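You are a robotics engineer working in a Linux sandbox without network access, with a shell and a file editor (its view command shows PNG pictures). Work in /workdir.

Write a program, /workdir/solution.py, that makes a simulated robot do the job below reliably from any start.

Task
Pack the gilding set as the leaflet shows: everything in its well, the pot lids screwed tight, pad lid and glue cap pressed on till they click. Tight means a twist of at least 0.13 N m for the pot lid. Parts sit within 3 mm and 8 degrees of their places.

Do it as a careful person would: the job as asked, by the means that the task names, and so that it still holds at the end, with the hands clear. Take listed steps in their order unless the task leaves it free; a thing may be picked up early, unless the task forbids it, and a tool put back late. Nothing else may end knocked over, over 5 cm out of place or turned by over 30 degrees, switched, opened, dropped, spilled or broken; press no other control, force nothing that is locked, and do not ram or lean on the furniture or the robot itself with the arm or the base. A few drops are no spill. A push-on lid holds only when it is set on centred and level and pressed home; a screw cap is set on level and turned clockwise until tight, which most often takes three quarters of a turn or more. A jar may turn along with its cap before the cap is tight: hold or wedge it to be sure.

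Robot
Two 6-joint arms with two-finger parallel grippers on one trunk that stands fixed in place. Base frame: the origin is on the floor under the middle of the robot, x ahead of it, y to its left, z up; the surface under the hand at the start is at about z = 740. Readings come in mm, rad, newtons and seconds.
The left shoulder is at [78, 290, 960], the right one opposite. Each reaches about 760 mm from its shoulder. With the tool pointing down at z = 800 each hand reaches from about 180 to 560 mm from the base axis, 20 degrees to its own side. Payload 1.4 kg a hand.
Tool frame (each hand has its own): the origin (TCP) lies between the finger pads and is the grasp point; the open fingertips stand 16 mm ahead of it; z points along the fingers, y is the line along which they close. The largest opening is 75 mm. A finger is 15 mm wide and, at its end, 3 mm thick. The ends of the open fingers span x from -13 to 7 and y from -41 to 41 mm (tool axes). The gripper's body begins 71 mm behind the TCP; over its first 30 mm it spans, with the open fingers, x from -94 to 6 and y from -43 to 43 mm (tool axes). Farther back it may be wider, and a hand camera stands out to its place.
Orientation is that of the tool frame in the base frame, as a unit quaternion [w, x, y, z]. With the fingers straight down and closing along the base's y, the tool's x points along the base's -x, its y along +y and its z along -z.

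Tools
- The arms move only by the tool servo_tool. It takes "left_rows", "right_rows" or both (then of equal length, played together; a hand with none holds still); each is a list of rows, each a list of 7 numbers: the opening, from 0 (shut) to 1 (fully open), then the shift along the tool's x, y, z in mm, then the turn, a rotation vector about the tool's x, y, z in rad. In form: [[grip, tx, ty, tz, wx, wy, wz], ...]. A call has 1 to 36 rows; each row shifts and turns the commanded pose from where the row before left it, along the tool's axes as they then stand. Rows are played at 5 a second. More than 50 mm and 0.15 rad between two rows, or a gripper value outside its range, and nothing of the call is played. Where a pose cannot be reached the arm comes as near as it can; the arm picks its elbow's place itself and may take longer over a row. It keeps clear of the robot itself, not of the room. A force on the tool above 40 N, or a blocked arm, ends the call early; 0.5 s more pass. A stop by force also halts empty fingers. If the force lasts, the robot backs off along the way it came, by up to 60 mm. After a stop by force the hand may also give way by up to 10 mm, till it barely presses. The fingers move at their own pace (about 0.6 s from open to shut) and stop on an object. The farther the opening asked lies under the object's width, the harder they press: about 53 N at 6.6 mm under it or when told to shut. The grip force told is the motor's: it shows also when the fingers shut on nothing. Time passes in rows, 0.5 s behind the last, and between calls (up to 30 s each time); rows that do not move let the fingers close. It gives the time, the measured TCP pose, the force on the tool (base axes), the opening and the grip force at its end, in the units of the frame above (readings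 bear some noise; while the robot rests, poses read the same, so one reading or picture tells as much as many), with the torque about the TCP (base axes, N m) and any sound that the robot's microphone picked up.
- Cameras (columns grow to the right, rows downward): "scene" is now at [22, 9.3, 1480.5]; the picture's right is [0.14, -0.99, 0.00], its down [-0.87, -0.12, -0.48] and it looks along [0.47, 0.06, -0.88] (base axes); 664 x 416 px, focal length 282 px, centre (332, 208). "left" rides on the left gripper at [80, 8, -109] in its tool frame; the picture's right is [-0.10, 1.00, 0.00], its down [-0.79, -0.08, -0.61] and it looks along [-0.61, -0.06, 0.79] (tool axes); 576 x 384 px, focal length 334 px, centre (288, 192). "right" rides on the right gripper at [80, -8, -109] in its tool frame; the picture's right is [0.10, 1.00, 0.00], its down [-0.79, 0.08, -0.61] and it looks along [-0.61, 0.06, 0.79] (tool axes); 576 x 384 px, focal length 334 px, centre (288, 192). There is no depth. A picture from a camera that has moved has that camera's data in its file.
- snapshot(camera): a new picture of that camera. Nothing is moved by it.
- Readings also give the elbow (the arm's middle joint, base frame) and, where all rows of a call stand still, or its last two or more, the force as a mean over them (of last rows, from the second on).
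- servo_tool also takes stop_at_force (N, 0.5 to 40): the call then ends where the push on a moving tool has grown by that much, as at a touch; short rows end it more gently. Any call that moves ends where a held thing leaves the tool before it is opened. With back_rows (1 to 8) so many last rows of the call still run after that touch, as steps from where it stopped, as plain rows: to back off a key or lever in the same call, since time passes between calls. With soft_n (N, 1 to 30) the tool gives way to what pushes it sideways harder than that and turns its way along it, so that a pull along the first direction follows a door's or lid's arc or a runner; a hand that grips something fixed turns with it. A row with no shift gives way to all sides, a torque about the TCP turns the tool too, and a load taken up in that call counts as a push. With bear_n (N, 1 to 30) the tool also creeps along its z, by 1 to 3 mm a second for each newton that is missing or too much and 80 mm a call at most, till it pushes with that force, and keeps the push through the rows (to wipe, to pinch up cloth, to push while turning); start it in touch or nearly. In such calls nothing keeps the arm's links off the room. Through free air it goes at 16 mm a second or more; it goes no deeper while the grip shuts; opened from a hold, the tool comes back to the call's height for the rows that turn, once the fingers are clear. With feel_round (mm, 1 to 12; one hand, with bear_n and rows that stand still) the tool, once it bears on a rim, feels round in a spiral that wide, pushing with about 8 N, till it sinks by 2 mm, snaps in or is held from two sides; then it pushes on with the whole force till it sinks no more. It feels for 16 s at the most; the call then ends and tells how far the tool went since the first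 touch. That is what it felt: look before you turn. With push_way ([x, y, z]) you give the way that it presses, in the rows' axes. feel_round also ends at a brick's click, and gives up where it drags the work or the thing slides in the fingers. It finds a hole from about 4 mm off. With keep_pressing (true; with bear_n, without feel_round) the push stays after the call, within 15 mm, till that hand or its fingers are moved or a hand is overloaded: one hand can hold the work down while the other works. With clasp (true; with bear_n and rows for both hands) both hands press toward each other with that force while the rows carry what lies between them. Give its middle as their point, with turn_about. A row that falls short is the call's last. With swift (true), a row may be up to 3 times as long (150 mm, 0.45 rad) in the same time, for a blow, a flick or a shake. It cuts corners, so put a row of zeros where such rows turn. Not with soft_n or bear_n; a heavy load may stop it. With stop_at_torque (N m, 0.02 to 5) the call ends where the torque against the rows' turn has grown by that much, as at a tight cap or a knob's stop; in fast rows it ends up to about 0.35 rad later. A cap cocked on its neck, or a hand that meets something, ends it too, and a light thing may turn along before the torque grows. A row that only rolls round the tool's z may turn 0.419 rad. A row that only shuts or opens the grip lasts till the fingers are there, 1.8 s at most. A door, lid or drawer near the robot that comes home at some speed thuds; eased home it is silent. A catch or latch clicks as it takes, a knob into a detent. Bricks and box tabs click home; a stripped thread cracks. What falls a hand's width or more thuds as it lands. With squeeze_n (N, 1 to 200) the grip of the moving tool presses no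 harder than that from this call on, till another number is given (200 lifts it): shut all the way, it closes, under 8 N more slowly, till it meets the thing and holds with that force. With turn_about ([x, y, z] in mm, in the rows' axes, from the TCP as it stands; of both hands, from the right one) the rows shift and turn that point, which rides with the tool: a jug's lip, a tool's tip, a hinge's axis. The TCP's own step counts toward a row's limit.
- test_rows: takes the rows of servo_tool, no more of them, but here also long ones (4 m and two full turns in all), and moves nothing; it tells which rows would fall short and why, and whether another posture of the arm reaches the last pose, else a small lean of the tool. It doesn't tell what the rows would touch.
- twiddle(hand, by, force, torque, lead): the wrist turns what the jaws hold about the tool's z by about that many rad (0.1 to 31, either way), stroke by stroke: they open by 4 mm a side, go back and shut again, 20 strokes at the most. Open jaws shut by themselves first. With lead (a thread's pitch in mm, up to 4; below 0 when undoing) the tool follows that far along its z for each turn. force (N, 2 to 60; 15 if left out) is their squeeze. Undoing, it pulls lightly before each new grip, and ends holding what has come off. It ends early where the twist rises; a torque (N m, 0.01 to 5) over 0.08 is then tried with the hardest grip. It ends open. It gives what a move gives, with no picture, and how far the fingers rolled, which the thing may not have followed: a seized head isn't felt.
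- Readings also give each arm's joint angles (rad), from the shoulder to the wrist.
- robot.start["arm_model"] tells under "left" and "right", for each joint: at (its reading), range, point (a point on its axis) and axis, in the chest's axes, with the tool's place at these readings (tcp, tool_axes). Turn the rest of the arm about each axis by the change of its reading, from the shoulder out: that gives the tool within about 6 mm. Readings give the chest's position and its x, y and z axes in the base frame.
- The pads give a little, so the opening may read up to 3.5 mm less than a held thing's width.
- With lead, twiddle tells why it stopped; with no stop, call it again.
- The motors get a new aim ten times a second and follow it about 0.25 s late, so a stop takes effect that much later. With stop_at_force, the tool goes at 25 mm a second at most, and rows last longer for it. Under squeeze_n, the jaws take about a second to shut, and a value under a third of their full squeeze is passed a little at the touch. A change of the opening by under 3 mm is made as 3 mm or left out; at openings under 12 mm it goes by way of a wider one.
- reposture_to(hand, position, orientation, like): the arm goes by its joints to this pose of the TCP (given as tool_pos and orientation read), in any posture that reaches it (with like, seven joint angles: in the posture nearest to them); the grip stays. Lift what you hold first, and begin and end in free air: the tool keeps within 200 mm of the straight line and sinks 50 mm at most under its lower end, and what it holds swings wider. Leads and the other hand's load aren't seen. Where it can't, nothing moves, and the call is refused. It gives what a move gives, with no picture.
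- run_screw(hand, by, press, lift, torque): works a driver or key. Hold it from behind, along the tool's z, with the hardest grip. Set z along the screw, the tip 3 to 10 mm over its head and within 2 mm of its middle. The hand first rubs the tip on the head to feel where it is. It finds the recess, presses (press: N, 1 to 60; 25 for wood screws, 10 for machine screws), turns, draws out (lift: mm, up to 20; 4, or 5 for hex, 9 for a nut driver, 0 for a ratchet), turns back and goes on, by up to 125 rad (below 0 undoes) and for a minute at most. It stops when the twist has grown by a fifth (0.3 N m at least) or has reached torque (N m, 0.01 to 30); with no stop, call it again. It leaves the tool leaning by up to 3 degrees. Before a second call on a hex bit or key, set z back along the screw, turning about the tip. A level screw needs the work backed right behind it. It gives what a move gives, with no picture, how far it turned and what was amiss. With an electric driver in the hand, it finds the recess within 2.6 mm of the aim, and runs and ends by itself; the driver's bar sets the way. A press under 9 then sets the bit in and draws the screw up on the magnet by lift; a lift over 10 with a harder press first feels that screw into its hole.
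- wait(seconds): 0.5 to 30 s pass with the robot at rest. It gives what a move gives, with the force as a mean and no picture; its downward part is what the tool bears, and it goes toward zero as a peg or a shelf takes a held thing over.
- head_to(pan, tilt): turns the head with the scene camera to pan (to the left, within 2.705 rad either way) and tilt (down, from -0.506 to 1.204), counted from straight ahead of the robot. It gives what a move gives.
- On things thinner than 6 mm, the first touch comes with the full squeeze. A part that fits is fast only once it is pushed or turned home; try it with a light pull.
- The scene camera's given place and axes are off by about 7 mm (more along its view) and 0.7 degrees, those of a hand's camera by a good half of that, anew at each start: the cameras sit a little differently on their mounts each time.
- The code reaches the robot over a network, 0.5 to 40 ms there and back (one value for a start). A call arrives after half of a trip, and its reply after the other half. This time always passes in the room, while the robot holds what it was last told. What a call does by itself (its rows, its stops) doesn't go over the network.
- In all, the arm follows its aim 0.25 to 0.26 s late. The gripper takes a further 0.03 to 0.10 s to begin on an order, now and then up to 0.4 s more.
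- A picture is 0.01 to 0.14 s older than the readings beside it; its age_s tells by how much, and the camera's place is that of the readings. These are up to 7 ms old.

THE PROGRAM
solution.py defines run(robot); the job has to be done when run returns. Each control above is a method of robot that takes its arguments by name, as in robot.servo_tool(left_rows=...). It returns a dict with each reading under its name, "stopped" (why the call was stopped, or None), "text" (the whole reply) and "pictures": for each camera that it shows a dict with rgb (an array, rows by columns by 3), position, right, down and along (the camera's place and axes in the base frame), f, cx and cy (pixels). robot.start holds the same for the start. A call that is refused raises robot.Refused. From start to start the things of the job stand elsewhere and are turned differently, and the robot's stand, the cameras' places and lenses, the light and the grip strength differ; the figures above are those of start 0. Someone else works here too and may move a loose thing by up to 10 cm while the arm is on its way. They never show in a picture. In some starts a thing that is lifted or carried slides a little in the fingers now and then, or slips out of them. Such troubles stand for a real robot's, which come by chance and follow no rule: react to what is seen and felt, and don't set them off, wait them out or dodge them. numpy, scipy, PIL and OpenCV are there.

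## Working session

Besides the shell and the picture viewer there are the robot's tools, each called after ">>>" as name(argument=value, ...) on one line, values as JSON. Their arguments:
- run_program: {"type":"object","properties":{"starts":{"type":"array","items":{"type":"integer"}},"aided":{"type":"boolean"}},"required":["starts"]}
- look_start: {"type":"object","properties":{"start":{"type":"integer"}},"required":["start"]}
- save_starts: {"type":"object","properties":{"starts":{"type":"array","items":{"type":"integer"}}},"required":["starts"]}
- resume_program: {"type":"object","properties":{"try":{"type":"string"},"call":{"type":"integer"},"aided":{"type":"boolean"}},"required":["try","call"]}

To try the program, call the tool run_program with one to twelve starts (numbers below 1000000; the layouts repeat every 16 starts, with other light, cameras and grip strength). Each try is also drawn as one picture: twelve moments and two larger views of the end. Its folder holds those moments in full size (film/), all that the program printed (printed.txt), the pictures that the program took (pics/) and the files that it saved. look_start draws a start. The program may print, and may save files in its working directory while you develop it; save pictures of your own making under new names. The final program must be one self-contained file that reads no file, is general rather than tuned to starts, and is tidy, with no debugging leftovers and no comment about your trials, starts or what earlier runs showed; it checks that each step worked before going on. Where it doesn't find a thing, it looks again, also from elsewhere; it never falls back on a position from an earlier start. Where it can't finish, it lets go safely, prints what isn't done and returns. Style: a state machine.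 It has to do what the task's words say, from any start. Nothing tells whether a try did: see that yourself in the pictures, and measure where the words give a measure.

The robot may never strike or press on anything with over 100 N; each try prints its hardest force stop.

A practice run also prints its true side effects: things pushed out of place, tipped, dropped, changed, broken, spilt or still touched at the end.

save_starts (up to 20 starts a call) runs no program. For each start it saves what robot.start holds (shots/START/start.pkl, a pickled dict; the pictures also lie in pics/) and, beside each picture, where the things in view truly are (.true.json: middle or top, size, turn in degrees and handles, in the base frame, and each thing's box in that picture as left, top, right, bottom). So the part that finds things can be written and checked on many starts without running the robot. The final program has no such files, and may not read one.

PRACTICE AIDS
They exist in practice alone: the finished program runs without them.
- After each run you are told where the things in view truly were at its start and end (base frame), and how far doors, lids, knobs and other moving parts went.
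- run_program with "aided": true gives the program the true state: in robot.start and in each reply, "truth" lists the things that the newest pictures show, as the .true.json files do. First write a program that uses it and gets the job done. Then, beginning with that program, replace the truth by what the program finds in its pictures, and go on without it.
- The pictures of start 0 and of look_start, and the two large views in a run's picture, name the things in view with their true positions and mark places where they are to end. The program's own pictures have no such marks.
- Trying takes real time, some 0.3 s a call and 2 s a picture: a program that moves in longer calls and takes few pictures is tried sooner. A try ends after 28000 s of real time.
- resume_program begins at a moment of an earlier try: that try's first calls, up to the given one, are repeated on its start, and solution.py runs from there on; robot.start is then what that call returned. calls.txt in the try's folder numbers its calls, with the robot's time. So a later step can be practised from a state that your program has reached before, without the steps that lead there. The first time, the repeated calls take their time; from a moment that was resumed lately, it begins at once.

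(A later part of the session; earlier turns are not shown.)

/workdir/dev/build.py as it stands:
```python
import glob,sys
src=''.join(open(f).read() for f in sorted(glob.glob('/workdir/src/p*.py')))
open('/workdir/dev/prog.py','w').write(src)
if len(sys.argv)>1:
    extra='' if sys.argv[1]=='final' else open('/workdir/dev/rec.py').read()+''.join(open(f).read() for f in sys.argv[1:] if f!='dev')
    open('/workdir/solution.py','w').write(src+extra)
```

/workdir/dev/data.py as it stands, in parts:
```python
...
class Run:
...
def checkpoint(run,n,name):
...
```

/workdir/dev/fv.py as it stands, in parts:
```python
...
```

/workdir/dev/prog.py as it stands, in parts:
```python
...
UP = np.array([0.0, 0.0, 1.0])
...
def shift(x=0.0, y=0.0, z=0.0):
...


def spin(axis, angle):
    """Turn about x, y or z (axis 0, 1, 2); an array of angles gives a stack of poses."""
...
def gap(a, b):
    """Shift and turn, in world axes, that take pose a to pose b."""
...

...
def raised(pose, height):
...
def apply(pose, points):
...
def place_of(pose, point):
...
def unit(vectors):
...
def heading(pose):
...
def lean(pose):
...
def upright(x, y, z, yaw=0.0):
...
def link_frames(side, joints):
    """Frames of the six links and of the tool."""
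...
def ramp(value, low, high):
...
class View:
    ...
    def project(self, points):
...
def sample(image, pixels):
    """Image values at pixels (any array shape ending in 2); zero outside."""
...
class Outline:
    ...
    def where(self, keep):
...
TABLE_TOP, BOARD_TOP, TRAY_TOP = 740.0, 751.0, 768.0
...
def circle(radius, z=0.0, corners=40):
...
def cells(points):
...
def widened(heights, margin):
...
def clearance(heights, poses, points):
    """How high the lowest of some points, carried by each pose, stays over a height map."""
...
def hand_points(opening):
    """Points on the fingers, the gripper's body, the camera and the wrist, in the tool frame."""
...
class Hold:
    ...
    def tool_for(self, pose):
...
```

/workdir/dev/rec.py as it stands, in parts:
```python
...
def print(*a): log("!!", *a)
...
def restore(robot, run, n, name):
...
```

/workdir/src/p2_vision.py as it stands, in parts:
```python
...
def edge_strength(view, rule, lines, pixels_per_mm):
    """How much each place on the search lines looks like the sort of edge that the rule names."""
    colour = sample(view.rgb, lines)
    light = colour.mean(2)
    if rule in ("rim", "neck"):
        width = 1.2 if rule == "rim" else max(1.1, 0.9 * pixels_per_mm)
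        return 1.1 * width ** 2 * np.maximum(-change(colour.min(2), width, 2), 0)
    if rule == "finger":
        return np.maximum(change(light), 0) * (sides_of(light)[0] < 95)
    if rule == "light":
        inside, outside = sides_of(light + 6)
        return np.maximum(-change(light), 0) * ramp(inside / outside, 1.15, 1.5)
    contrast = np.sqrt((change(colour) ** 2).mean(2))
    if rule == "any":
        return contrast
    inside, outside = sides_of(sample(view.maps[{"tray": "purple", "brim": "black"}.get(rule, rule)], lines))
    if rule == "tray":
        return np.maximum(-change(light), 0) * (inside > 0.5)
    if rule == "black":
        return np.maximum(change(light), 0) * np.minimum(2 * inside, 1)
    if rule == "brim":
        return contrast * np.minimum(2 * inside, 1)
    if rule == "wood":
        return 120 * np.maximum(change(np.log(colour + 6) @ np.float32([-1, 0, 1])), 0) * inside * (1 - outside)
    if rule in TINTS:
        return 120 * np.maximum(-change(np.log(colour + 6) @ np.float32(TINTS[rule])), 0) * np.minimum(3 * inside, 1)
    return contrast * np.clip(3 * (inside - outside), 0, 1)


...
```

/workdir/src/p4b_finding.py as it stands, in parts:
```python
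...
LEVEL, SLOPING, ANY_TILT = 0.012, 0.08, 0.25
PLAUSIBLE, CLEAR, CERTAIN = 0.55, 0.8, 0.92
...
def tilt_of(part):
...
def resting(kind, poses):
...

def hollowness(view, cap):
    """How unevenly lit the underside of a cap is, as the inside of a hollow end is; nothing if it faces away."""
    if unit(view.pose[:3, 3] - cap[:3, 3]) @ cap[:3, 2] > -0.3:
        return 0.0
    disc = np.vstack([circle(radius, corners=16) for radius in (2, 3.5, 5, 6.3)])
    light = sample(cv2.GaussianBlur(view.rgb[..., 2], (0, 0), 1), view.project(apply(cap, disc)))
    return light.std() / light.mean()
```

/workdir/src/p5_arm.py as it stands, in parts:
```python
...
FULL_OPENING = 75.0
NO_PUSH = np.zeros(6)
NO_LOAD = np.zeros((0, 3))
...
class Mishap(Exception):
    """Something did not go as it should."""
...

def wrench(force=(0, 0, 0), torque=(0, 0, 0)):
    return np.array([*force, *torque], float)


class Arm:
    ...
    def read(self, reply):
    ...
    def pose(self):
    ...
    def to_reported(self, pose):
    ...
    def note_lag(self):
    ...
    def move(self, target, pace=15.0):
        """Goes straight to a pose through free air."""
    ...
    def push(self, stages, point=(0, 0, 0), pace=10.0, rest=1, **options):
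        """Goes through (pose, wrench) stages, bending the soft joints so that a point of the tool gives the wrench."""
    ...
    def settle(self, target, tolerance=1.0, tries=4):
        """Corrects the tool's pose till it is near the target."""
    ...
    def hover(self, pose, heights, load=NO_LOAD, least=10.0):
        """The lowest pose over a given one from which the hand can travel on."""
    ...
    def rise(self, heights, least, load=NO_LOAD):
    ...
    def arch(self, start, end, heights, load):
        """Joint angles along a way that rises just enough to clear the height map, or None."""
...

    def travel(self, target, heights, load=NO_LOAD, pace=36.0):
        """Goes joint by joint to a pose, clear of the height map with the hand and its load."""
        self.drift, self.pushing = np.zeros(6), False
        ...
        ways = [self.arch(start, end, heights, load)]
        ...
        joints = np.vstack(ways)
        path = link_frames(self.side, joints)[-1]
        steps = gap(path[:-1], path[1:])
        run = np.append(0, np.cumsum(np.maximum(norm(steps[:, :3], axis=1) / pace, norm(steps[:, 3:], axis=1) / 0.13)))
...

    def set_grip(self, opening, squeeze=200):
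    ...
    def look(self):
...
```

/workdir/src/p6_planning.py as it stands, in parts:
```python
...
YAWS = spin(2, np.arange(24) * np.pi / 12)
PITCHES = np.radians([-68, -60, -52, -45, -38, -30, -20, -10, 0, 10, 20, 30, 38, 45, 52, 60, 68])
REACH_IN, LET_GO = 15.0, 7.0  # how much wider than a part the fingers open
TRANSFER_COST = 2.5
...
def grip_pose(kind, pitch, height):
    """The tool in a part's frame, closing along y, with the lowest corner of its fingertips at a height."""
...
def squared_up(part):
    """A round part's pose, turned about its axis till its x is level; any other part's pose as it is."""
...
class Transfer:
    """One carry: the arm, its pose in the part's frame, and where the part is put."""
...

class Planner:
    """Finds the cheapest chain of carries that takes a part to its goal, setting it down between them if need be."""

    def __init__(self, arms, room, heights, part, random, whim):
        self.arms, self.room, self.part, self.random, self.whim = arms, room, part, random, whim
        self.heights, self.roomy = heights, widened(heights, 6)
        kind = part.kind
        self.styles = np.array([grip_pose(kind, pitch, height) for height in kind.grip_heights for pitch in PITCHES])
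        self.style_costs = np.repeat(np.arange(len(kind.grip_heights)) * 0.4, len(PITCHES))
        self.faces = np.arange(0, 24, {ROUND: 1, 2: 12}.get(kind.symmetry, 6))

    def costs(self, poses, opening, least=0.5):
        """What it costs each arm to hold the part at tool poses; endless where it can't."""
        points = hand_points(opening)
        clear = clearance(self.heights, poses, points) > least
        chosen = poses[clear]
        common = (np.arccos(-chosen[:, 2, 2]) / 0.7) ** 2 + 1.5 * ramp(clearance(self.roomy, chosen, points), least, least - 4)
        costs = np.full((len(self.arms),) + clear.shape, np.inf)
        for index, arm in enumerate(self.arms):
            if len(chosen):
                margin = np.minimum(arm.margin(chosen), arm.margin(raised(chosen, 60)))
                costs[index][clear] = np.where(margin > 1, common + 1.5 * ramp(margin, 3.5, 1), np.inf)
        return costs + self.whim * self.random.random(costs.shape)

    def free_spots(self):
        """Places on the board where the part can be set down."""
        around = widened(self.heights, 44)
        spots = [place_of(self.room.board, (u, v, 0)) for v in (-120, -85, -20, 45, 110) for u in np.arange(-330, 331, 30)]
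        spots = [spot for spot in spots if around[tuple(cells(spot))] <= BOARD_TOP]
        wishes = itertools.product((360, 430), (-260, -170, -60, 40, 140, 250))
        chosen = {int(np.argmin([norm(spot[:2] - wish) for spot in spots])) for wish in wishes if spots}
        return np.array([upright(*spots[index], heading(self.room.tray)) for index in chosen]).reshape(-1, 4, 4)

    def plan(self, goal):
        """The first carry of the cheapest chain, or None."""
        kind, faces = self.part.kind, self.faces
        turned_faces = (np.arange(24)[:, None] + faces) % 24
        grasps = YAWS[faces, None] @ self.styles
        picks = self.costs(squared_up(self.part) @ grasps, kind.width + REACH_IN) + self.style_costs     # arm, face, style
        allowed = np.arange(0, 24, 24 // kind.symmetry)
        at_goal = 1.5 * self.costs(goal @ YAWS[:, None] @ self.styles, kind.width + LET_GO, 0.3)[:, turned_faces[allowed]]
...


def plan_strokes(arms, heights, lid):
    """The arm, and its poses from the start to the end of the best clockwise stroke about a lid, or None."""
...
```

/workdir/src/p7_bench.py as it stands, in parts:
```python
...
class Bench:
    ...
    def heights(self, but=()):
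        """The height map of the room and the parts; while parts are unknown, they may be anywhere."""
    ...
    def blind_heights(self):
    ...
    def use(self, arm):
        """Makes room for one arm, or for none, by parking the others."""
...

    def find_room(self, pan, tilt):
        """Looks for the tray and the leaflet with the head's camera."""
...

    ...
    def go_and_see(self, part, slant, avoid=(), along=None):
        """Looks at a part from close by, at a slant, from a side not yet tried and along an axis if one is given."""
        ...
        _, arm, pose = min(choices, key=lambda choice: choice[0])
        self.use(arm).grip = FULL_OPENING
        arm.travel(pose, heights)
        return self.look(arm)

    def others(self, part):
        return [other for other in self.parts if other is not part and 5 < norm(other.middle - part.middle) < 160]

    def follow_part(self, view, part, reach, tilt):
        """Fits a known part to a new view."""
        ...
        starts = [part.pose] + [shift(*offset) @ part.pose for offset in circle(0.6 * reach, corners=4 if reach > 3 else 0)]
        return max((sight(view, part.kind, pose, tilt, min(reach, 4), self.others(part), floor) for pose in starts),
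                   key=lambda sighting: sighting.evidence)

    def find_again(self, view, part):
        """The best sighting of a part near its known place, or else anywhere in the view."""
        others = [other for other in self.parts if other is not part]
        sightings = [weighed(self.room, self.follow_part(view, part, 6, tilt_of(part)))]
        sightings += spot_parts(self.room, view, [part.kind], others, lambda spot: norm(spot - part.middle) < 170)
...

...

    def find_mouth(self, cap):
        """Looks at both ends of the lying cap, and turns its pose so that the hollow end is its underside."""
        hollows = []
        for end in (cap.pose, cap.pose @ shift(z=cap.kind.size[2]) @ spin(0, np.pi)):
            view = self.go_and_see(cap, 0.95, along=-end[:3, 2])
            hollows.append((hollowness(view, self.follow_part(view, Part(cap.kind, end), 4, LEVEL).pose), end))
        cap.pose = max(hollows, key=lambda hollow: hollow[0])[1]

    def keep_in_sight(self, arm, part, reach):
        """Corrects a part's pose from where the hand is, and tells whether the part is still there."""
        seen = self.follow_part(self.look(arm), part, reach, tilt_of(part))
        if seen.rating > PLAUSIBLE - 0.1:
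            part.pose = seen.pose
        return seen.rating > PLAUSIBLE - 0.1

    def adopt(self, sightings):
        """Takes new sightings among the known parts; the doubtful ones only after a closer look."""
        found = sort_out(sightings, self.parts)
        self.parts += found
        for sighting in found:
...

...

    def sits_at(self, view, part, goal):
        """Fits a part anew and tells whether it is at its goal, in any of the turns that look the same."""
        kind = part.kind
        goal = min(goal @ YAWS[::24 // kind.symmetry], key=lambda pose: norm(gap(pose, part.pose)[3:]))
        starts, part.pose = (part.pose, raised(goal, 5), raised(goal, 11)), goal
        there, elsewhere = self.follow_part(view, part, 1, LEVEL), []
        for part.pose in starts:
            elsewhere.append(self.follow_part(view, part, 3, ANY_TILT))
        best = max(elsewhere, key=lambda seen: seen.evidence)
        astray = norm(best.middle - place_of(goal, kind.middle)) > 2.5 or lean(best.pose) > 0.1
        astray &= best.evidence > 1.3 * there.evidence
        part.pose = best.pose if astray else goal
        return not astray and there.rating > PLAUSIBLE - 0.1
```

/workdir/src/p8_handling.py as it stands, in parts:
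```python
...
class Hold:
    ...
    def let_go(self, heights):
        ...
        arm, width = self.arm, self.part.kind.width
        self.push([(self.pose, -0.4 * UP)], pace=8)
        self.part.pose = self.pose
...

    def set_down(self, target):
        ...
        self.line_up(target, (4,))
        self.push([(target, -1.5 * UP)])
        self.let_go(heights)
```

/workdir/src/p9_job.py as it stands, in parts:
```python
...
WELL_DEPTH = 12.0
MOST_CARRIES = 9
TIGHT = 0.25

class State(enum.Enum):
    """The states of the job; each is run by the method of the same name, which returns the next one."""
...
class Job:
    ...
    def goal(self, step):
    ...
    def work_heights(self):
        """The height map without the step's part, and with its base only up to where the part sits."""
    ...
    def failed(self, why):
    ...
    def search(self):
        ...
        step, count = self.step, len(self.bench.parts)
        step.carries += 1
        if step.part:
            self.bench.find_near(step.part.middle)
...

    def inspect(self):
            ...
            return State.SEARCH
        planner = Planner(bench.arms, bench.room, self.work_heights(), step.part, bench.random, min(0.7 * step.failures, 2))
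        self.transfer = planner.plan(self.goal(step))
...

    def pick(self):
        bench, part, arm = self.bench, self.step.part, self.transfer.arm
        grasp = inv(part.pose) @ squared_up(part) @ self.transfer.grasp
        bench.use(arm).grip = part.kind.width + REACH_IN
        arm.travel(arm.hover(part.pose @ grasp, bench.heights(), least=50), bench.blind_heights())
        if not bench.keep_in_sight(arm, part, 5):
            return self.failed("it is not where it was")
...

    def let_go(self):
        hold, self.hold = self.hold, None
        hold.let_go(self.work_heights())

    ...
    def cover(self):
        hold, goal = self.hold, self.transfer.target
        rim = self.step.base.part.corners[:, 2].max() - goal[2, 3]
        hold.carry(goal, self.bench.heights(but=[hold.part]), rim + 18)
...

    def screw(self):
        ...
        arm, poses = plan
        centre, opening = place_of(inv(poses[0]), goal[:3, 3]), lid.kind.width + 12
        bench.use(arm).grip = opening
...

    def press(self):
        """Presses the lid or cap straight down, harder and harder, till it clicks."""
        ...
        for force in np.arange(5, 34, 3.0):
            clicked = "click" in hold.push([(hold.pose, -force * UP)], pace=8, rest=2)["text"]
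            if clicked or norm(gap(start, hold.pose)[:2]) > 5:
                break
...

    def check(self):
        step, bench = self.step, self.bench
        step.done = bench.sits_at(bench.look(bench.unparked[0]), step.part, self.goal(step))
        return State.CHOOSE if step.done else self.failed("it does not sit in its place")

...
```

```bash
cd /workdir && python - <<'E'
import re
def sub(f,a,b):
    s=open(f).read(); assert s.count(a)==1,(f,a,s.count(a)); open(f,'w').write(s.replace(a,b)) 
def cut(f,a,b,new):
    s=open(f).read(); i=s.index(a); j=s.index(b,i) if b else len(s); open(f,'w').write(s[:i]+new+s[j:])
cut('src/p6_planning.py','PITCHES =','REACH_IN','''PITCHES = np.radians([0] + [sign * angle for sign in (-1, 1) for angle in (10, 20, 30, 38, 45, 52, 60, 68, 80, 90, 100, 115)])
''')
cut('src/p6_planning.py','class Planner','def plan_strokes','''class Planner:
    """Finds the cheapest chain of carries that takes a part to its goal, setting it down between them if need be."""

    def __init__(self, arms, room, heights, part, random, whim):
        self.arms, self.room, self.part, self.random, self.whim = arms, room, part, random, whim
        self.heights, self.roomy = heights, widened(heights, 6)
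        kind = part.kind
        self.lying = lean(part.pose) > 1
        self.alike = YAWS[::24 // kind.symmetry]
        styles = list(itertools.product(YAWS[::6 if kind.symmetry == 1 else 24], kind.grip_heights,
                                        PITCHES if self.lying else PITCHES[abs(PITCHES) < 1.2]))
        self.grips = np.array([face @ grip_pose(kind, pitch, height) for face, height, pitch in styles])
        self.grip_costs = np.array([0.4 * kind.grip_heights.index(height) for _, height, _ in styles])

    def costs(self, places, opening, least=0.5):
        """What it costs to hold the part, by place, turn that looks the same, arm and grip; endless where it can't be."""
        poses = places[:, None, None] @ self.alike[:, None] @ self.grips
        points = hand_points(opening)
        clear = (poses[..., 2, 2] < -0.3) & (abs(poses[..., 2, 1]) < 0.6)
        clear[clear] = clearance(self.heights, poses[clear], points) > least
        chosen = poses[clear]
        costs = np.full((len(self.arms),) + clear.shape, np.inf)
        if len(chosen):
            common = ((np.arccos(np.minimum(-chosen[:, 2, 2], 1)) / 0.7) ** 2 + 3 * chosen[:, 2, 1] ** 2
                      + 1.5 * ramp(clearance(self.roomy, chosen, points), least, least - 4))
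            for index, arm in enumerate(self.arms):
                margin = np.minimum(arm.margin(chosen), arm.margin(raised(chosen, 60)))
                costs[index][clear] = np.where(margin > 1, common + 1.5 * ramp(margin, 3.5, 1), np.inf)
        return np.moveaxis(costs + self.whim * self.random.random(costs.shape), 0, 2)

    def rests(self):
        """Poses in which the part can be set down on the board: standing, or lying as it does now."""
        kind, around = self.part.kind, widened(self.heights, 44)
        spots = [place_of(self.room.board, (u, v, 0)) for v in (-120, -85, -20, 45, 110) for u in np.arange(-330, 331, 30)]
        spots = [spot for spot in spots if around[tuple(cells(spot))] <= BOARD_TOP]
        wishes = itertools.product((350, 430), (-260, -170, -60, 40, 140, 250))
        chosen = {int(np.argmin([norm(spot[:2] - wish) for spot in spots])) for wish in wishes if spots}
        postures = list(YAWS[:24 // kind.symmetry])
        if self.lying:
            side = max(spin(0, np.pi / 2) @ YAWS[::6], key=lambda pose: pose[2, :3] @ squared_up(self.part)[2, :3])
            postures += list(YAWS @ resting(kind, side @ shift(*-kind.middle)))
        return np.array([upright(*spots[index], heading(self.room.tray)) @ posture for index in chosen for posture in postures])

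    def plan(self, goal):
        """The first carry of the cheapest chain, or None."""
        width, places = self.part.kind.width, goal[None]
        picks = self.costs(squared_up(self.part)[None], width + REACH_IN)[0] + self.grip_costs
        puts = 1.5 * self.costs(places, width + LET_GO, 0.3)
        onward = puts.min((0, 1))
        rests = self.rests() if (picks + onward).min() > picks.min() + onward.min() + TRANSFER_COST else ()
        if len(rests):
            at_rests = self.costs(rests, width + REACH_IN)
            for _ in range(3):
                by_rests = at_rests + (at_rests + onward + self.grip_costs).min((1, 2, 3), keepdims=True) + TRANSFER_COST
                onward = np.minimum(onward, by_rests.min((0, 1)))
            places, puts = np.concatenate([places, rests]), np.concatenate([puts, by_rests])
        if not np.isfinite((picks + onward).min()):
            return None
        first, arm, grip = np.unravel_index((picks + onward).argmin(), picks.shape)
        place, last = np.unravel_index(puts[..., arm, grip].argmin(), puts.shape[:2])
        return Transfer(self.arms[arm], self.alike[first] @ self.grips[grip],
                        places[place] @ self.alike[last] @ inv(self.alike[first]), place == 0)


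''')
cut('src/p4b_finding.py','def hollowness',None,'''def hollowness(view, cap):
    """Above zero if the cap's underside shows as a dark hole in a lighter ring, below zero if as an even disc."""
    hole, ring = (np.median(sample(view.rgb[..., 2], view.project(apply(cap, np.vstack([circle(radius) for radius in radii])))))
                  for radii in ((1.5, 3, 4.2), (6.9,)))
    return np.clip(0.82 - hole / (ring + 1), -0.2, 0.4)
''')
cut('src/p7_bench.py','    def find_mouth','    def keep_in_sight','''    def find_mouth(self, cap):
        """Looks at the ends of the lying cap, and turns its pose so that the hollow end is its underside."""
        end_over_end, tried, hollow = shift(z=cap.kind.size[2]) @ spin(0, np.pi), [], 0.0
        while len(tried) < (2 if abs(hollow) > 0.15 else 4):
            view = self.go_and_see(cap, 0.95, tried, cap.pose[:3, 2])
            tried.append(unit(view.pose[:3, 3] - cap.middle))
            seen, facing = self.follow_part(view, cap, 4, tilt_of(cap)), tried[-1] @ cap.pose[:3, 2]
            if seen.rating > PLAUSIBLE:
                hollow -= facing * hollowness(view, seen.pose @ end_over_end if facing > 0 else seen.pose)
        if hollow < 0:
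            cap.pose = cap.pose @ end_over_end

''')
cut('src/p7_bench.py','    def others','    def follow_part','''    def others(self, part, within=np.inf):
        """The other parts round one, without that on which it sits."""
        return [other for other in self.parts if 12 < norm((other.middle - part.middle)[:2]) < within]

''')
sub('src/p7_bench.py','self.others(part), floor)','self.others(part, 160), floor)')
sub('src/p7_bench.py','others = [other for other in self.parts if other is not part]\n','others = self.others(part)\n')
cut('src/p7_bench.py','    def sits_at',None,'''    def sits_at(self, view, part, goal):
        """Whether a view shows a part at its goal, in any turn that looks the same; None if it does not show it."""
        kind, last = part.kind, part.pose
        part.pose = goal = min(goal @ YAWS[::24 // kind.symmetry], key=lambda pose: norm(gap(pose, last)[3:]))
        there, elsewhere = self.follow_part(view, part, 1.5, LEVEL), []
        for part.pose in (last, raised(goal, 5), raised(goal, 11)):
            elsewhere.append(self.follow_part(view, part, 3, ANY_TILT))
        best = max(elsewhere, key=lambda seen: seen.evidence)
        astray = norm(best.middle - place_of(goal, kind.middle)) > 4 or lean(best.pose) > 0.12
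        if astray and best.rating > PLAUSIBLE and best.evidence > 1.35 * there.evidence:
            part.pose = best.pose
            return False
        part.pose = goal if there.rating > PLAUSIBLE - 0.1 else last
        return part.pose is goal or None

    def confirm(self, view, part, goal):
        """Whether a part is at its goal; if the given view does not say so, it is looked at from other sides."""
        tried, verdicts = [], [self.sits_at(view, part, goal)]
        while not verdicts[-1] and len(verdicts) < 4 and verdicts.count(False) < 2:
            tried.append(unit(view.pose[:3, 3] - part.middle))
            view = self.go_and_see(part, 0.7, tried)
            verdicts.append(self.sits_at(view, part, goal))
        return bool(verdicts[-1])
''')
sub('src/p7_bench.py','''        self.use(arm).grip = FULL_OPENING
        arm.travel(pose, heights)
        return self.look(arm)
''','''        self.approach(arm, pose, FULL_OPENING)
        return self.look(arm)
''')
sub('src/p7_bench.py','''    def find_room(self''','''    def approach(self, arm, pose, opening):
        """Takes the empty hand to a pose, if it can at a height that clears any part wherever it may be."""
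        self.use(arm).grip = opening
        arm.travel(pose, self.heights() if arm.way(pose, self.blind_heights()) is None else self.blind_heights())

    def find_room(self''')
cut('src/p5_arm.py','    def travel','        path = link_frames(self.side, joints)[-1]\n        steps = gap','''    def way(self, target, heights, load=NO_LOAD):
        """Joint angles from here to a pose, clear of the height map with the hand and its load, or None."""
        start, end = self.joints([self.command, self.to_reported(target)])
        ways = [self.arch(start, end, heights, load)]
        if ways[0] is None:
            middle = [(start[0] + end[0]) / 2, 0.2, 1.6, 1.2, np.pi / 2, (start[5] + end[5]) / 2]
            ways = [self.arch(start, middle, heights, load), self.arch(middle, end, heights, load)]
        return None if any(way is None for way in ways) else np.vstack(ways)

    def travel(self, target, heights, load=NO_LOAD, pace=36.0):
        """Goes joint by joint to a pose, starting and stopping gently."""
        self.drift, self.pushing = np.zeros(6), False
        joints = self.way(target, heights, load)
        if joints is None:
            raise Mishap("no clear way")
''')
sub('src/p8_handling.py','self.push([(target, -1.5 * UP)])','self.push([(target, -1.5 * UP)], self.kind.middle)')
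sub('src/p8_handling.py','self.push([(self.pose, -0.4 * UP)], pace=8)','self.push([(self.pose, -0.4 * UP)], self.kind.middle, pace=8)')
J='src/p9_job.py'
sub(J,'''        bench.use(arm).grip = part.kind.width + REACH_IN
        arm.travel(arm.hover(part.pose @ grasp, bench.heights(), least=50), bench.blind_heights())
''','''        bench.approach(arm, arm.hover(part.pose @ grasp, bench.heights(), least=50), part.kind.width + REACH_IN)
''')
sub(J,'''        step.carries += 1
        if step.part:''','''        step.carries += 2
        if step.part:''')
sub(J,'MOST_CARRIES = 9\nTIGHT = 0.25','MOST_CARRIES = 12\nTIGHT = 0.32')
cut(J,'        centre, opening = place_of','    def press','''        centre, opening, tight = place_of(inv(poses[0]), goal[:3, 3]), lid.kind.width + 12, False
        bench.use(arm).grip = opening
        arm.travel(arm.hover(poses[0], bench.heights(), least=30), bench.heights())
        bench.look(arm)
        arm.move(raised(poses[0], 14))
        for _ in range(110 // (len(poses) - 1)):
            bench.look(arm)
            arm.settle(raised(poses[0], 14), 2.5)
            arm.move(poses[0], pace=8)
            arm.settle(poses[0], 1.3)
            arm.note_lag()
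            arm.set_grip(0, 35)
            if abs(arm.opening - lid.kind.width + 1.5) > 3:
                raise Mishap("the lid is not between the fingers")
            arm.push([(pose, wrench(-2 * UP)) for pose in poses], centre, pace=12, stop_at_torque=TIGHT)
            for _ in range(4):
                if tight or arm.torque[2] < 0.14:
                    break
                arm.push([(arm.pose, wrench(-2 * UP, -0.55 * UP))], centre, pace=4, rest=2)
                tight = arm.torque[2] > TIGHT
            arm.push([(arm.pose, NO_PUSH)], centre)
            arm.set_grip(opening)
            if tight:
                break
            reached = np.argmin(norm(gap(poses, arm.pose)[:, 3:], axis=1))
            arm.push([(raised(pose, 16), NO_PUSH) for pose in [arm.pose, *poses[reached::-3], poses[0]]], pace=17)
            arm.pushing = False
        arm.rise(bench.heights(), 50)
        return State.CHECK if tight else self.failed("it does not get tight")

''')
sub(J,'''            clicked = "click" in hold.push([(hold.pose, -force * UP)], pace=8, rest=2)["text"]
''','''            clicked = heard_click(hold.push([(hold.pose, -force * UP)], pace=8, rest=2, squeeze_n=max(25, 1.7 * force)))
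''')
sub(J,'''        hold, goal = self.hold, self.transfer.target
        start, clicked''','''        hold = self.hold
        start, clicked''')
sub(J,'bench.sits_at(bench.look','bench.confirm(bench.look')
sub('src/p5_arm.py','def wrench(','''def heard_click(reply):
    return any(line.startswith("heard") and ("snap" in line or "click" in line) for line in reply["text"].splitlines())


def wrench(''')
E
python dev/build.py && cd dev && cat > c26.py <<'E'
from data import *
import time
job=checkpoint('021_start8',974,'inspect'); b=job.bench; st=job.step
st.part.pose=st.part.pose@shift(z=22)@spin(0,np.pi) if st.part.pose[0,2]>0 else st.part.pose
print(st.part.pose)
for i in range(4):
    t0=time.time(); t=Planner(b.arms,b.room,job.work_heights(),st.part,b.random,0).plan(job.goal(st))
    print(time.time()-t0,t.arm.hand,t.final,(squared_up(st.part)@t.grasp)[:3,2],t.target[:3,2:].T,(t.target@t.grasp)[:3,2])
    st.part.pose=t.target
    if t.final: break
E
python c26.py
```

```text
[[  0.4    0.01  -0.92 594.38]
 [  0.92  -0.     0.4   52.92]
 [  0.    -1.    -0.01 749.15]
 [  0.     0.     0.     1.  ]]
0.0335390567779541 left True [ 0.65 -0.28 -0.7 ] [[  0.     0.     1.  ]
 [403.84  86.56 798.  ]] [-0.34 -0.62 -0.71]
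```

```bash
cd /workdir/dev && sed -i 's/if st.part.pose\[0,2\]>0/if st.part.pose[0,2]<0/' c26.py && python c26.py; cd /workdir; cat > dev/x_r.py <<'E'
def run(robot):
    job = restore(robot, "021_start8", 974, "choose")
    job.steps = [s for s in job.steps if s.name in ("dropper", "cap")]
    job.run(State.CHOOSE)
E
python dev/build.py dev/x_r.py; grep -n "^97[2-5] " runs/021_start8/calls.txt; head -3 runs/021_start8/calls.txt
```

```text
[[  0.4   -0.01   0.92 574.18]
 [  0.92   0.    -0.4   61.64]
 [  0.     1.     0.01 749.02]
 [  0.     0.     0.     1.  ]]
972:972 2036.2 s servo_tool
973:973 2037.9 s servo_tool
974:974 2037.9 s snapshot
975:975 2043.4 s servo_tool
1 2.9 s servo_tool
2 7.2 s servo_tool
3 8.4 s head_toTraceback (most recent call last):
  File "/workdir/dev/c26.py", line 8, in <module>
    print(time.time()-t0,t.arm.hand,t.final,(squared_up(st.part)@t.grasp)[:3,2],t.target[:3,2:].T,(t.target@t.grasp)[:3,2])
                         ^^^^^
AttributeError: 'NoneType' object has no attribute 'arm'
```

```bash
cd /workdir/dev && cat > c27.py <<'E'
from data import *
job=checkpoint('021_start8',974,'inspect'); b=job.bench; st=job.step
st.part.pose=st.part.pose@shift(z=22)@spin(0,np.pi) if st.part.pose[0,2]<0 else st.part.pose
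P=Planner(b.arms,b.room,job.work_heights(),st.part,b.random,0)
poses=squared_up(st.part)@P.alike[:,None]@P.grips
for f in (6,18):
  for g in np.argsort(PITCHES):
    p=poses[f,g]
    if p[2,2]<-.3: print(f,round(np.degrees(PITCHES[g])),p[:3,2],round(float(clearance(P.heights,p,hand_points(31))),1),[round(float(min(a.margin(p),a.margin(raised(p,60)))),1) for a in b.arms])
E
python c27.py
```

```text
6 20 [-0.86  0.37 -0.35] -236.9 [-27.7, -24.6]
6 30 [-0.79  0.34 -0.51] -215.1 [-24.9, -22.1]
6 38 [-0.72  0.31 -0.62] -198.6 [-22.4, -20.1]
6 45 [-0.65  0.28 -0.71] -171.1 [-20.1, -18.3]
6 52 [-0.56  0.24 -0.79] -150.8 [-17.6, -16.5]
6 60 [-0.45  0.2  -0.87] -114.5 [-14.8, -14.4]
6 68 [-0.34  0.15 -0.93] -79.5 [-14.8, -12.3]
6 80 [-0.15  0.07 -0.99] -16.3 [-14.6, -9.3]
6 90 [ 0.01 -0.   -1.  ] 6.0 [-14.6, -6.9]
6 100 [ 0.16 -0.07 -0.98] 5.1 [-14.5, -4.8]
6 115 [ 0.39 -0.17 -0.9 ] -3.2 [-14.4, -1.9]
18 -115 [ 0.39 -0.17 -0.9 ] 3.8 [0.8, -5.8]
18 -100 [ 0.16 -0.07 -0.98] 5.1 [-6.0, -9.3]
18 -90 [ 0.01 -0.   -1.  ] -30.6 [-10.4, -11.8]
18 -80 [-0.15  0.07 -0.99] -62.5 [-14.5, -14.3]
18 -68 [-0.34  0.15 -0.93] -100.8 [-19.1, -17.2]
18 -60 [-0.45  0.2  -0.87] -122.9 [-21.8, -19.1]
18 -52 [-0.56  0.24 -0.79] -145.8 [-24.4, -21.0]
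18 -45 [-0.65  0.28 -0.71] -167.0 [-26.5, -22.7]
18 -38 [-0.72  0.31 -0.62] -185.8 [-28.4, -24.3]
18 -30 [-0.79  0.34 -0.51] -218.0 [-30.2, -26.1]
18 -20 [-0.86  0.37 -0.35] -261.2 [-32.1, -28.1]
```

```bash
cd /workdir && sed -i 's/80, 90, 100, 115)\])/80, 90, 100, 115, 128, 138)])/' src/p6_planning.py && python dev/build.py dev/x_r.py && cd dev && python c26.py
```

```text
[[  0.4   -0.01   0.92 574.18]
 [  0.92   0.    -0.4   61.64]
 [  0.     1.     0.01 749.02]
 [  0.     0.     0.     1.  ]]
0.9213104248046875 left False [ 0.57 -0.25 -0.78] [[ -0.24  -0.97   0.  ]
 [287.34  57.77 759.  ]] [-0.15 -0.6  -0.79]
0.6089198589324951 right True [ 0.19  0.76 -0.62] [[  0.     0.     1.  ]
 [403.84  86.56 798.  ]] [-0.32  0.53 -0.79]
```

>>> resume_program(try="021_start8", call=974, aided=true)

```text
start 8: the program ran to its end; ended at 2709 s after 343 calls; force stops 0; side effects: none; picture: runs/022_start8/film.png
truly, at the start (base frame, mm): magenta flake pot middle [302.0, 140.0, 766.0], turned -59.0 degrees; gold flake pot middle [337.0, 467.0, 766.0], turned 173.0 degrees; blue flake pot middle [519.0, 544.0, 755.0], turned 5.0 degrees; green flake pot middle [263.0, 317.0, 766.0], turned -4.0 degrees; set sponge middle [302.0, -247.0, 752.0], turned 86.0 degrees; set sponge middle [339.0, -170.0, 763.0], turned 178.0 degrees; felt glue pad middle [549.0, -206.0, 760.0], turned 44.0 degrees; new star stamp middle [297.0, -185.0, 772.0], turned -90.0 degrees; new heart stamp middle [397.0, -185.0, 772.0], turned -90.0 degrees; tacky glue dropper middle [293.0, 16.0, 781.0], turned 152.0 degrees; stubby dusting brush middle [411.0, -246.0, 771.0], turned -41.0 degrees; pot lid middle [280.0, 502.0, 756.0], turned -92.0 degrees; pot lid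 middle [290.0, 400.0, 756.0], turned 50.0 degrees; pot lid middle [428.0, 490.0, 756.0], turned 170.0 degrees; pot lid middle [575.0, 450.0, 745.0], turned -98.0 degrees; glue pad lid middle [425.0, -113.0, 757.0], turned 34.0 degrees
truly, at the end (base frame, mm): magenta flake pot middle [472.0, 252.0, 771.0], turned 177.0 degrees; gold flake pot middle [337.0, 467.0, 766.0], turned 173.0 degrees; blue flake pot middle [519.0, 544.0, 755.0], turned 5.0 degrees; green flake pot middle [263.0, 317.0, 766.0], turned -4.0 degrees; set sponge middle [302.0, -247.0, 752.0], turned 86.0 degrees; set sponge middle [339.0, -170.0, 763.0], turned 178.0 degrees; felt glue pad middle [397.0, 195.0, 772.0], turned -91.0 degrees; new star stamp middle [297.0, -185.0, 772.0], turned -90.0 degrees; new heart stamp middle [397.0, -185.0, 772.0], turned -90.0 degrees; tacky glue dropper middle [396.0, 68.0, 786.0], turned 54.0 degrees; stubby dusting brush middle [411.0, -246.0, 771.0], turned -41.0 degrees; pot lid middle [280.0, 502.0, 756.0], turned -92.0 degrees; pot lid middle [290.0, 400.0, 756.0], turned 50.0 degrees; pot lid middle [428.0, 490.0, 756.0], turned 170.0 degrees; pot lid middle [472.0, 252.0, 782.0], turned 74.0 degrees; glue pad lid middle [397.0, 195.0, 779.0], turned -1.0 degrees
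```

```bash
cd /workdir; wc -l runs/022_start8/log.txt; head -70 runs/022_start8/log.txt | cut -c1-200; grep '!!' runs/022_start8/log.txt
```

```text
178 runs/022_start8/log.txt
CHOOSE [974] t0 real1253 dropper into its well
INSPECT [974] t0 real1253 cap onto the dropper
   again cap v976 drift [ 0.5 -1.7 -0.3  0.1  0.6 -0. ] r1.00 moved 2 
   plan left final True pitch -45 z 21 to [403.8  86.6 798. ] margins 9.5 5.9
PICK [980] t2053 real1263 cap onto the dropper
   keep cap v982 drift [ 1.   0.   1.1 -0.1 -0.   0.1] True r0.98 
   keep cap v986 unplaced drift [ 1.   0.   1.1 -0.1 -0.   0.1] False r0.07 
!! cap onto the dropper: it is not between the fingers
CHOOSE [987] t2062 real1269 cap onto the dropper
INSPECT [987] t2062 real1269 cap onto the dropper
   again cap v989 drift [ 1.5  0.1 -1.4  0.2  0.6  0.1] r1.04 moved 0 
   plan left final True pitch -45 z 21 to [403.8  86.6 798. ] margins 9.4 7.9
PICK [997] t2085 real1285 cap onto the dropper
   keep cap v999 drift [ 0.8  0.   0.9 -0.  -0.   0. ] True r0.94 
   keep cap v1002 unplaced drift [ 0.8  0.   0.9 -0.  -0.   0. ] False r0.00 
!! cap onto the dropper: it is not between the fingers
CHOOSE [1003] t2093 real1291 cap onto the dropper
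INSPECT [1003] t2093 real1291 cap onto the dropper
   again cap v1005 drift [ 1.1  0.1 -1.7  0.2  0.6  0.1] r1.04 moved 1 
   plan left final True pitch -45 z 21 to [403.8  86.6 798. ] margins 9.5 8.7
PICK [1013] t2116 real1307 cap onto the dropper
   keep cap v1015 drift [ 1.1  0.   1.2 -0.1 -0.1  0.1] True r0.99 
   keep cap v1019 unplaced drift [ 1.1  0.   1.2 -0.1 -0.1  0.1] False r0.03 
!! cap onto the dropper: it is not between the fingers
CHOOSE [1020] t2124 real1313 cap onto the dropper
INSPECT [1020] t2124 real1313 cap onto the dropper
   again cap v1022 drift [ 1.2  0.  -1.7  0.2  0.6  0.1] r1.04 moved 0 
   plan left final True pitch -60 z 18 to [403.8  86.6 798. ] margins 3.4 6.9
PICK [1030] t2148 real1330 cap onto the dropper
   keep cap v1032 drift [ 1.2  0.  -0.6  0.   0.1  0. ] True r1.04 
   keep cap v1035 drift [ 1.7 -0.3 -0.8  0.1 -0.4  0.1] True r0.55 
   gripped 15.1 off plan [ 0.1 -0.  -0.3 -0.1 -0.1  0.1]
   watch cap v1041 drift [ 0.9 -0.6 -1.6  0.3 -0.5  0.3] s1.05 n21 moved [-2.1 -0.  -1.6  0.  -0.1  0. ] 
COVER [1041] t2159 real1340 cap onto the dropper
  [1042 2163.5] servo_tool {} STOP: None | left hand out of reach, approached as far as the arm can: row 17 (row 17: joint 4 at its end (1 is at the shoulder); short by 7.0 mm and 0.052 rad)
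!! COVER: a pose was out of reach
RECOVER [1042] t2164 real1344 cap onto the dropper
   watch cap v1046 drift [ 1.4  1.9 -0.5 -0.  -0.1  0.1] s1.00 n20 moved [ 0.   0.1 -0.1 -0.  -0.1 -0. ] 
   watch cap v1048 drift [ 2.6 -0.  -0.8  0.2 -0.6  0.3] s0.91 n18 moved [-0.2  0.   0.1  0.   0.1  0. ] 
     push [1053] [-0.  -0.  -1.5] err [175.5 -27.2 -59.4   6.6 -91.7 -42. ] F [-0.7  0.2  1.3] T [-0.04 -0.02  0.02] w 15.1
     push [1054] [-0.  -0.  -0.4] err [175.8 -26.1 -58.3   6.6 -91.7 -42. ] F [ 9.2 -5.5 -2.6] T [ 0.   -0.03  0.06] w 15.1
CHOOSE [1056] t2181 real1365 cap onto the dropper
INSPECT [1056] t2181 real1365 cap onto the dropper
   again cap v1058 drift [ 1.3  1.5 -2.   0.   0.3  0.2] r1.03 moved 2 
   plan left final False pitch 115 z 4 to [312.9 128.  759. ] margins 2.1 3.7
PICK [1064] t2200 real1381 cap onto the dropper
   keep cap v1066 drift [-0.3  0.2 -0.7  0.1  0.  -0. ] True r0.99 
   keep cap v1069 drift [ 0.8 -0.7 -1.2  0.3 -0.4  0.2] True r0.66 
   gripped 14.8 off plan [ 0.2 -0.  -0.4  0.1  0.  -0. ]
   watch cap v1073 drift [ 0.2 -0.3 -2.8  0.3 -0.3  0.2] s1.00 n22 moved [-1.4  0.2  1.1  0.   1.   0. ] 
SET_DOWN [1073] t2212 real1392 cap onto the dropper
   watch cap v1076 drift [ 1.5 -0.1 -0.3 -0.1 -0.1  0.3] s1.05 n23 moved [ 0.   0.1 -0.3  0.  -0.2  0. ] 
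   watch cap v1078 drift [ 1.4 -0.8 -0.1 -0.1 -0.2  0.2] s1.00 n22 moved [ 0.1 -0.1  0.1 -0.   0.1 -0. ] 
     push [1080] [-0.  -0.  -1.5] err [-0.2 -1.2  1.6 -0.1 -0.1 -0.1] F [0.6 0.3 3. ] T [-0.03  0.01  0.  ] w 14.8
     push [1081] [-0.  -0.  -0.4] err [-0.3 -0.9  1.8 -0.1 -0.  -0.1] F [ 0.5 -0.1  0.7] T [0.05 0.   0.  ] w 14.8
CHOOSE [1083] t2225 real1410 cap onto the dropper
INSPECT [1083] t2225 real1410 cap onto the dropper
   again cap v1086 drift [ 0.5 -1.1  0.3 -0.1  0.2  0.1] r1.04 moved 4 
   plan right final True pitch -38 z 21 to [403.8  86.6 798. ] margins 4.1 3.3
PICK [1092] t2253 real1430 cap onto the dropper
   keep cap v1095 drift [ 1.6 -3.  -0.5 -0.2 -0.  -0. ] True r1.02 
   keep cap v1098 unplaced drift [ 1.6 -3.  -0.5 -0.2 -0.  -0. ] True r0.82 
   gripped 15.0 off plan [-0.4 -0.  -0.6 -0.   0.   0. ]
   watch cap v1103 drift [-0.7 -3.6 -0.5 -0.2  0.1  0.2] s0.90 n28 moved [ 0.  -0.2  2.2 -0.   0.9 -0. ] 
COVER [1103] t2274 real1445 cap onto the dropper
  [1104 2279.0] servo_tool {} STOP: None | right hand out of reach, approached as far as the arm can: row 21 (row 21: joint 4 at its end (1 is at the shoulder); short by 6.0 mm and 0.052 rad)
!! COVER: a pose was out of reach
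RECOVER [1104] t2279 real1450 cap onto the dropper
   watch cap v1108 drift [-0.4 -3.  -0.  -0.2  0.1  0.1] s0.94 n29 moved [ 0.   0.1 -0.  -0.   0.  -0. ] 
   watch cap v1110 unplaced drift [-0.4 -3.  -0.  -0.2  0.1  0.1] s0.92 n29 moved [-0.   0.   0.1 -0.   0.3 -0. ] 
!! cap onto the dropper: it is not between the fingers
!! cap onto the dropper: it is not between the fingers
!! cap onto the dropper: it is not between the fingers
!! COVER: a pose was out of reach
!! COVER: a pose was out of reach
!! COVER: a pose was out of reach
!! COVER: a pose was out of reach
!! COVER: a pose was out of reach
!! COVER: a pose was out of reach
!! COVER: a pose was out of reach
!! COVER: a pose was out of reach
!! Not done: cap onto the dropper
```

```bash
cd /workdir && grep "out of reach, app" runs/022_start8/log.txt | cut -c1-220; cd dev; python fv.py 022_start8 982r 986r 1035r 1041r 1069r 1073r 1098r 1103r 1076r; cat > c28.py <<'E'
from data import *
R=Run('022_start8')
for r in R.R:
    if r['kind']=='pic' and r['n'] in (982,): print(len(r['truth']),[t['name'] for t in r['truth']])
job=checkpoint('022_start8',1041,'cover'); b=job.bench; h=job.hold; a=h.arm
goal=job.transfer.target; H=b.heights(but=[h.part]); T=a.hover(h.tool_for(goal),H,h.load,36); a.drift=np.zeros(6)
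J=a.way(T,H,h.load); print(J[::8]); 
E
python c28.py
```

```text
  [1042 2163.5] servo_tool {} STOP: None | left hand out of reach, approached as far as the arm can: row 17 (row 17: joint 4 at its end (1 is at the shoulder); short by 7.0 mm and 0.052 rad)
  [1104 2279.0] servo_tool {} STOP: None | right hand out of reach, approached as far as the arm can: row 21 (row 21: joint 4 at its end (1 is at the shoulder); short by 6.0 mm and 0.052 rad)
  [1137 2341.8] servo_tool {} STOP: None | left hand out of reach, approached as far as the arm can: row 36 (row 36: joint 6 at its end (1 is at the shoulder); short by 9.0 mm and 0.052 rad)
  [1169 2406.2] servo_tool {} STOP: None | left hand out of reach, approached as far as the arm can: row 1 (row 1: joint 4, 6 at its end (1 is at the shoulder); short by 17.0 mm and 0.087 rad)
  [1206 2477.0] servo_tool {} STOP: None | right hand out of reach, approached as far as the arm can: row 18 (row 18: joint 4 at its end (1 is at the shoulder); short by 5.0 mm and 0.052 rad)
  [1237 2542.9] servo_tool {} STOP: None | right hand out of reach, approached as far as the arm can: row 21 (row 21: joint 4 at its end (1 is at the shoulder); short by 6.0 mm and 0.052 rad)
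  [1272 2619.4] servo_tool {} STOP: None | right hand out of reach, approached as far as the arm can: row 23 (row 23: joint 4 at its end (1 is at the shoulder); short by 12.0 mm and 0.087 rad)
  [1304 2685.6] servo_tool {} STOP: None | right hand out of reach, approached as far as the arm can: row 21 (row 21: joint 4 at its end (1 is at the shoulder); short by 12.0 mm and 0.087 rad)
16 ['magenta flake pot', 'gold flake pot', 'blue flake pot', 'green flake pot', 'set sponge', 'set sponge', 'felt glue pad', 'new star stamp', 'new heart stamp', 'tacky glue dropper', 'stubby dusting brush', 'pot lid', 'pot lid', 'pot lid', 'pot lid', 'glue pad lid']
[[0.46 1.13 0.92 0.62 1.59 0.08]
 [0.46 1.11 0.92 0.64 1.59 0.08]
 [0.46 1.1  0.92 0.66 1.59 0.08]
 [0.45 1.1  0.87 0.8  1.54 0.11]
 [0.43 1.13 0.78 1.05 1.44 0.17]
 [0.4  1.19 0.69 1.27 1.35 0.22]
 [0.38 1.26 0.6  1.48 1.25 0.28]
 [0.35 1.32 0.5  1.51 1.16 0.33]
 [0.33 1.38 0.41 1.51 1.06 0.39]
 [0.3  1.45 0.32 1.51 0.97 0.45]
 [0.28 1.51 0.24 1.51 0.88 0.49]
 [0.28 1.55 0.24 1.81 0.88 0.49]
 [0.28 1.59 0.24 2.11 0.88 0.49]]
```

View /workdir/v/a.png

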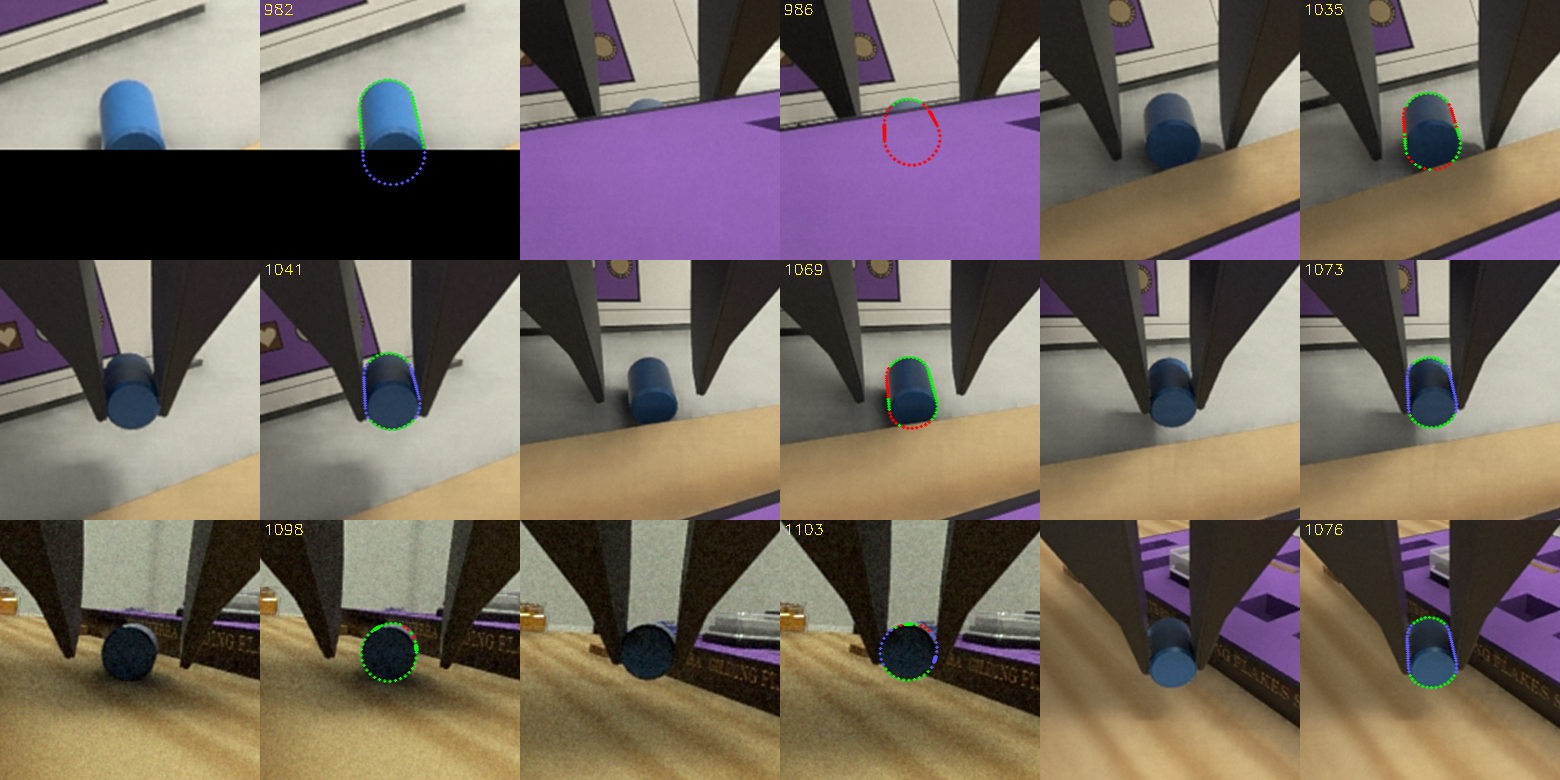

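```bash
cd /workdir && cat > dev/ed.py <<'E'
def sub(f,a,b):
    f='/workdir/src/'+f if not f.startswith('/') else f
    s=open(f).read(); assert s.count(a)==1,(f,a,s.count(a)); open(f,'w').write(s.replace(a,b)) 
def cut(f,a,b,new):
    f='/workdir/src/'+f if not f.startswith('/') else f
    s=open(f).read(); assert s.count(a)==1,(f,a,s.count(a)); i=s.index(a); j=s.index(b,i) if b else len(s); open(f,'w').write(s[:i]+new+s[j:])
GE,VI,PA,RO,FI,AR,PL,BE,HA,JO='p1_geometry.py p2_vision.py p3_parts.py p4_room.py p4b_finding.py p5_arm.py p6_planning.py p7_bench.py p8_handling.py p9_job.py'.split()
E
cd dev && python - <<'E'
from ed import *
sub(VI,'''    return contrast * np.clip(3 * (inside - outside), 0, 1)''','''    return contrast * np.clip(3 * (inside - outside) + (0.45 if rule == "sky" else 0), 0, 1)''')
sub(JO,'''        planner = Planner(''','''        step.part.pose = squared_up(step.part)
        planner = Planner(''')
sub(JO,'''        bench, part, arm = self.bench, self.step.part, self.transfer.arm
        grasp = inv(part.pose) @ squared_up(part) @ self.transfer.grasp
''','''        bench, part, arm, grasp = self.bench, self.step.part, self.transfer.arm, self.transfer.grasp
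''')
sub(JO,'least=50), part.kind.width','least=40), part.kind.width')
sub(PL,'''self.part.pose[2, :3]''' if False else 'pose[2, :3] @ squared_up(self.part)[2, :3]','pose[2, :3] @ self.part.pose[2, :3]')
sub(PL,'squared_up(self.part)[None]','self.part.pose[None]')
sub(PL,'''                margin = np.minimum(arm.margin(chosen), arm.margin(raised(chosen, 60)))
                costs[index][clear] = np.where(margin > 1, common + 1.5 * ramp(margin, 3.5, 1), np.inf)''','''                margin = np.minimum(arm.margin(chosen), arm.margin(raised(chosen, 60)))
                unseen = clearance(self.heights, chosen, np.linspace((0, 0, 11), arm.mount[:3, 3], 24)[3:]) < 3
                costs[index][clear] = np.where(margin > 1, common + 1.5 * ramp(margin, 3.5, 1) + 4 * unseen, np.inf)''')
cut(BE,'    def keep_in_sight','    def adopt','''    def keep_in_sight(self, arm, part, reach):
        """Corrects a part's pose from where the hand is; tells whether it is still there, as far as can be seen."""
        view = self.look(arm)
        seen = self.follow_part(view, part, reach, tilt_of(part))
        if seen.rating > PLAUSIBLE - 0.1:
            part.pose = seen.pose
            return True
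        sight_line = np.linspace(part.middle, view.pose[:3, 3], 40)[4:]
        return sample(view.open, view.project(part.middle)) < 0.5 or clearance(self.room.heights, np.eye(4), sight_line) < 3

''')
E
cd /workdir; python dev/build.py dev/x_r.py
```

```text
(no output)
```

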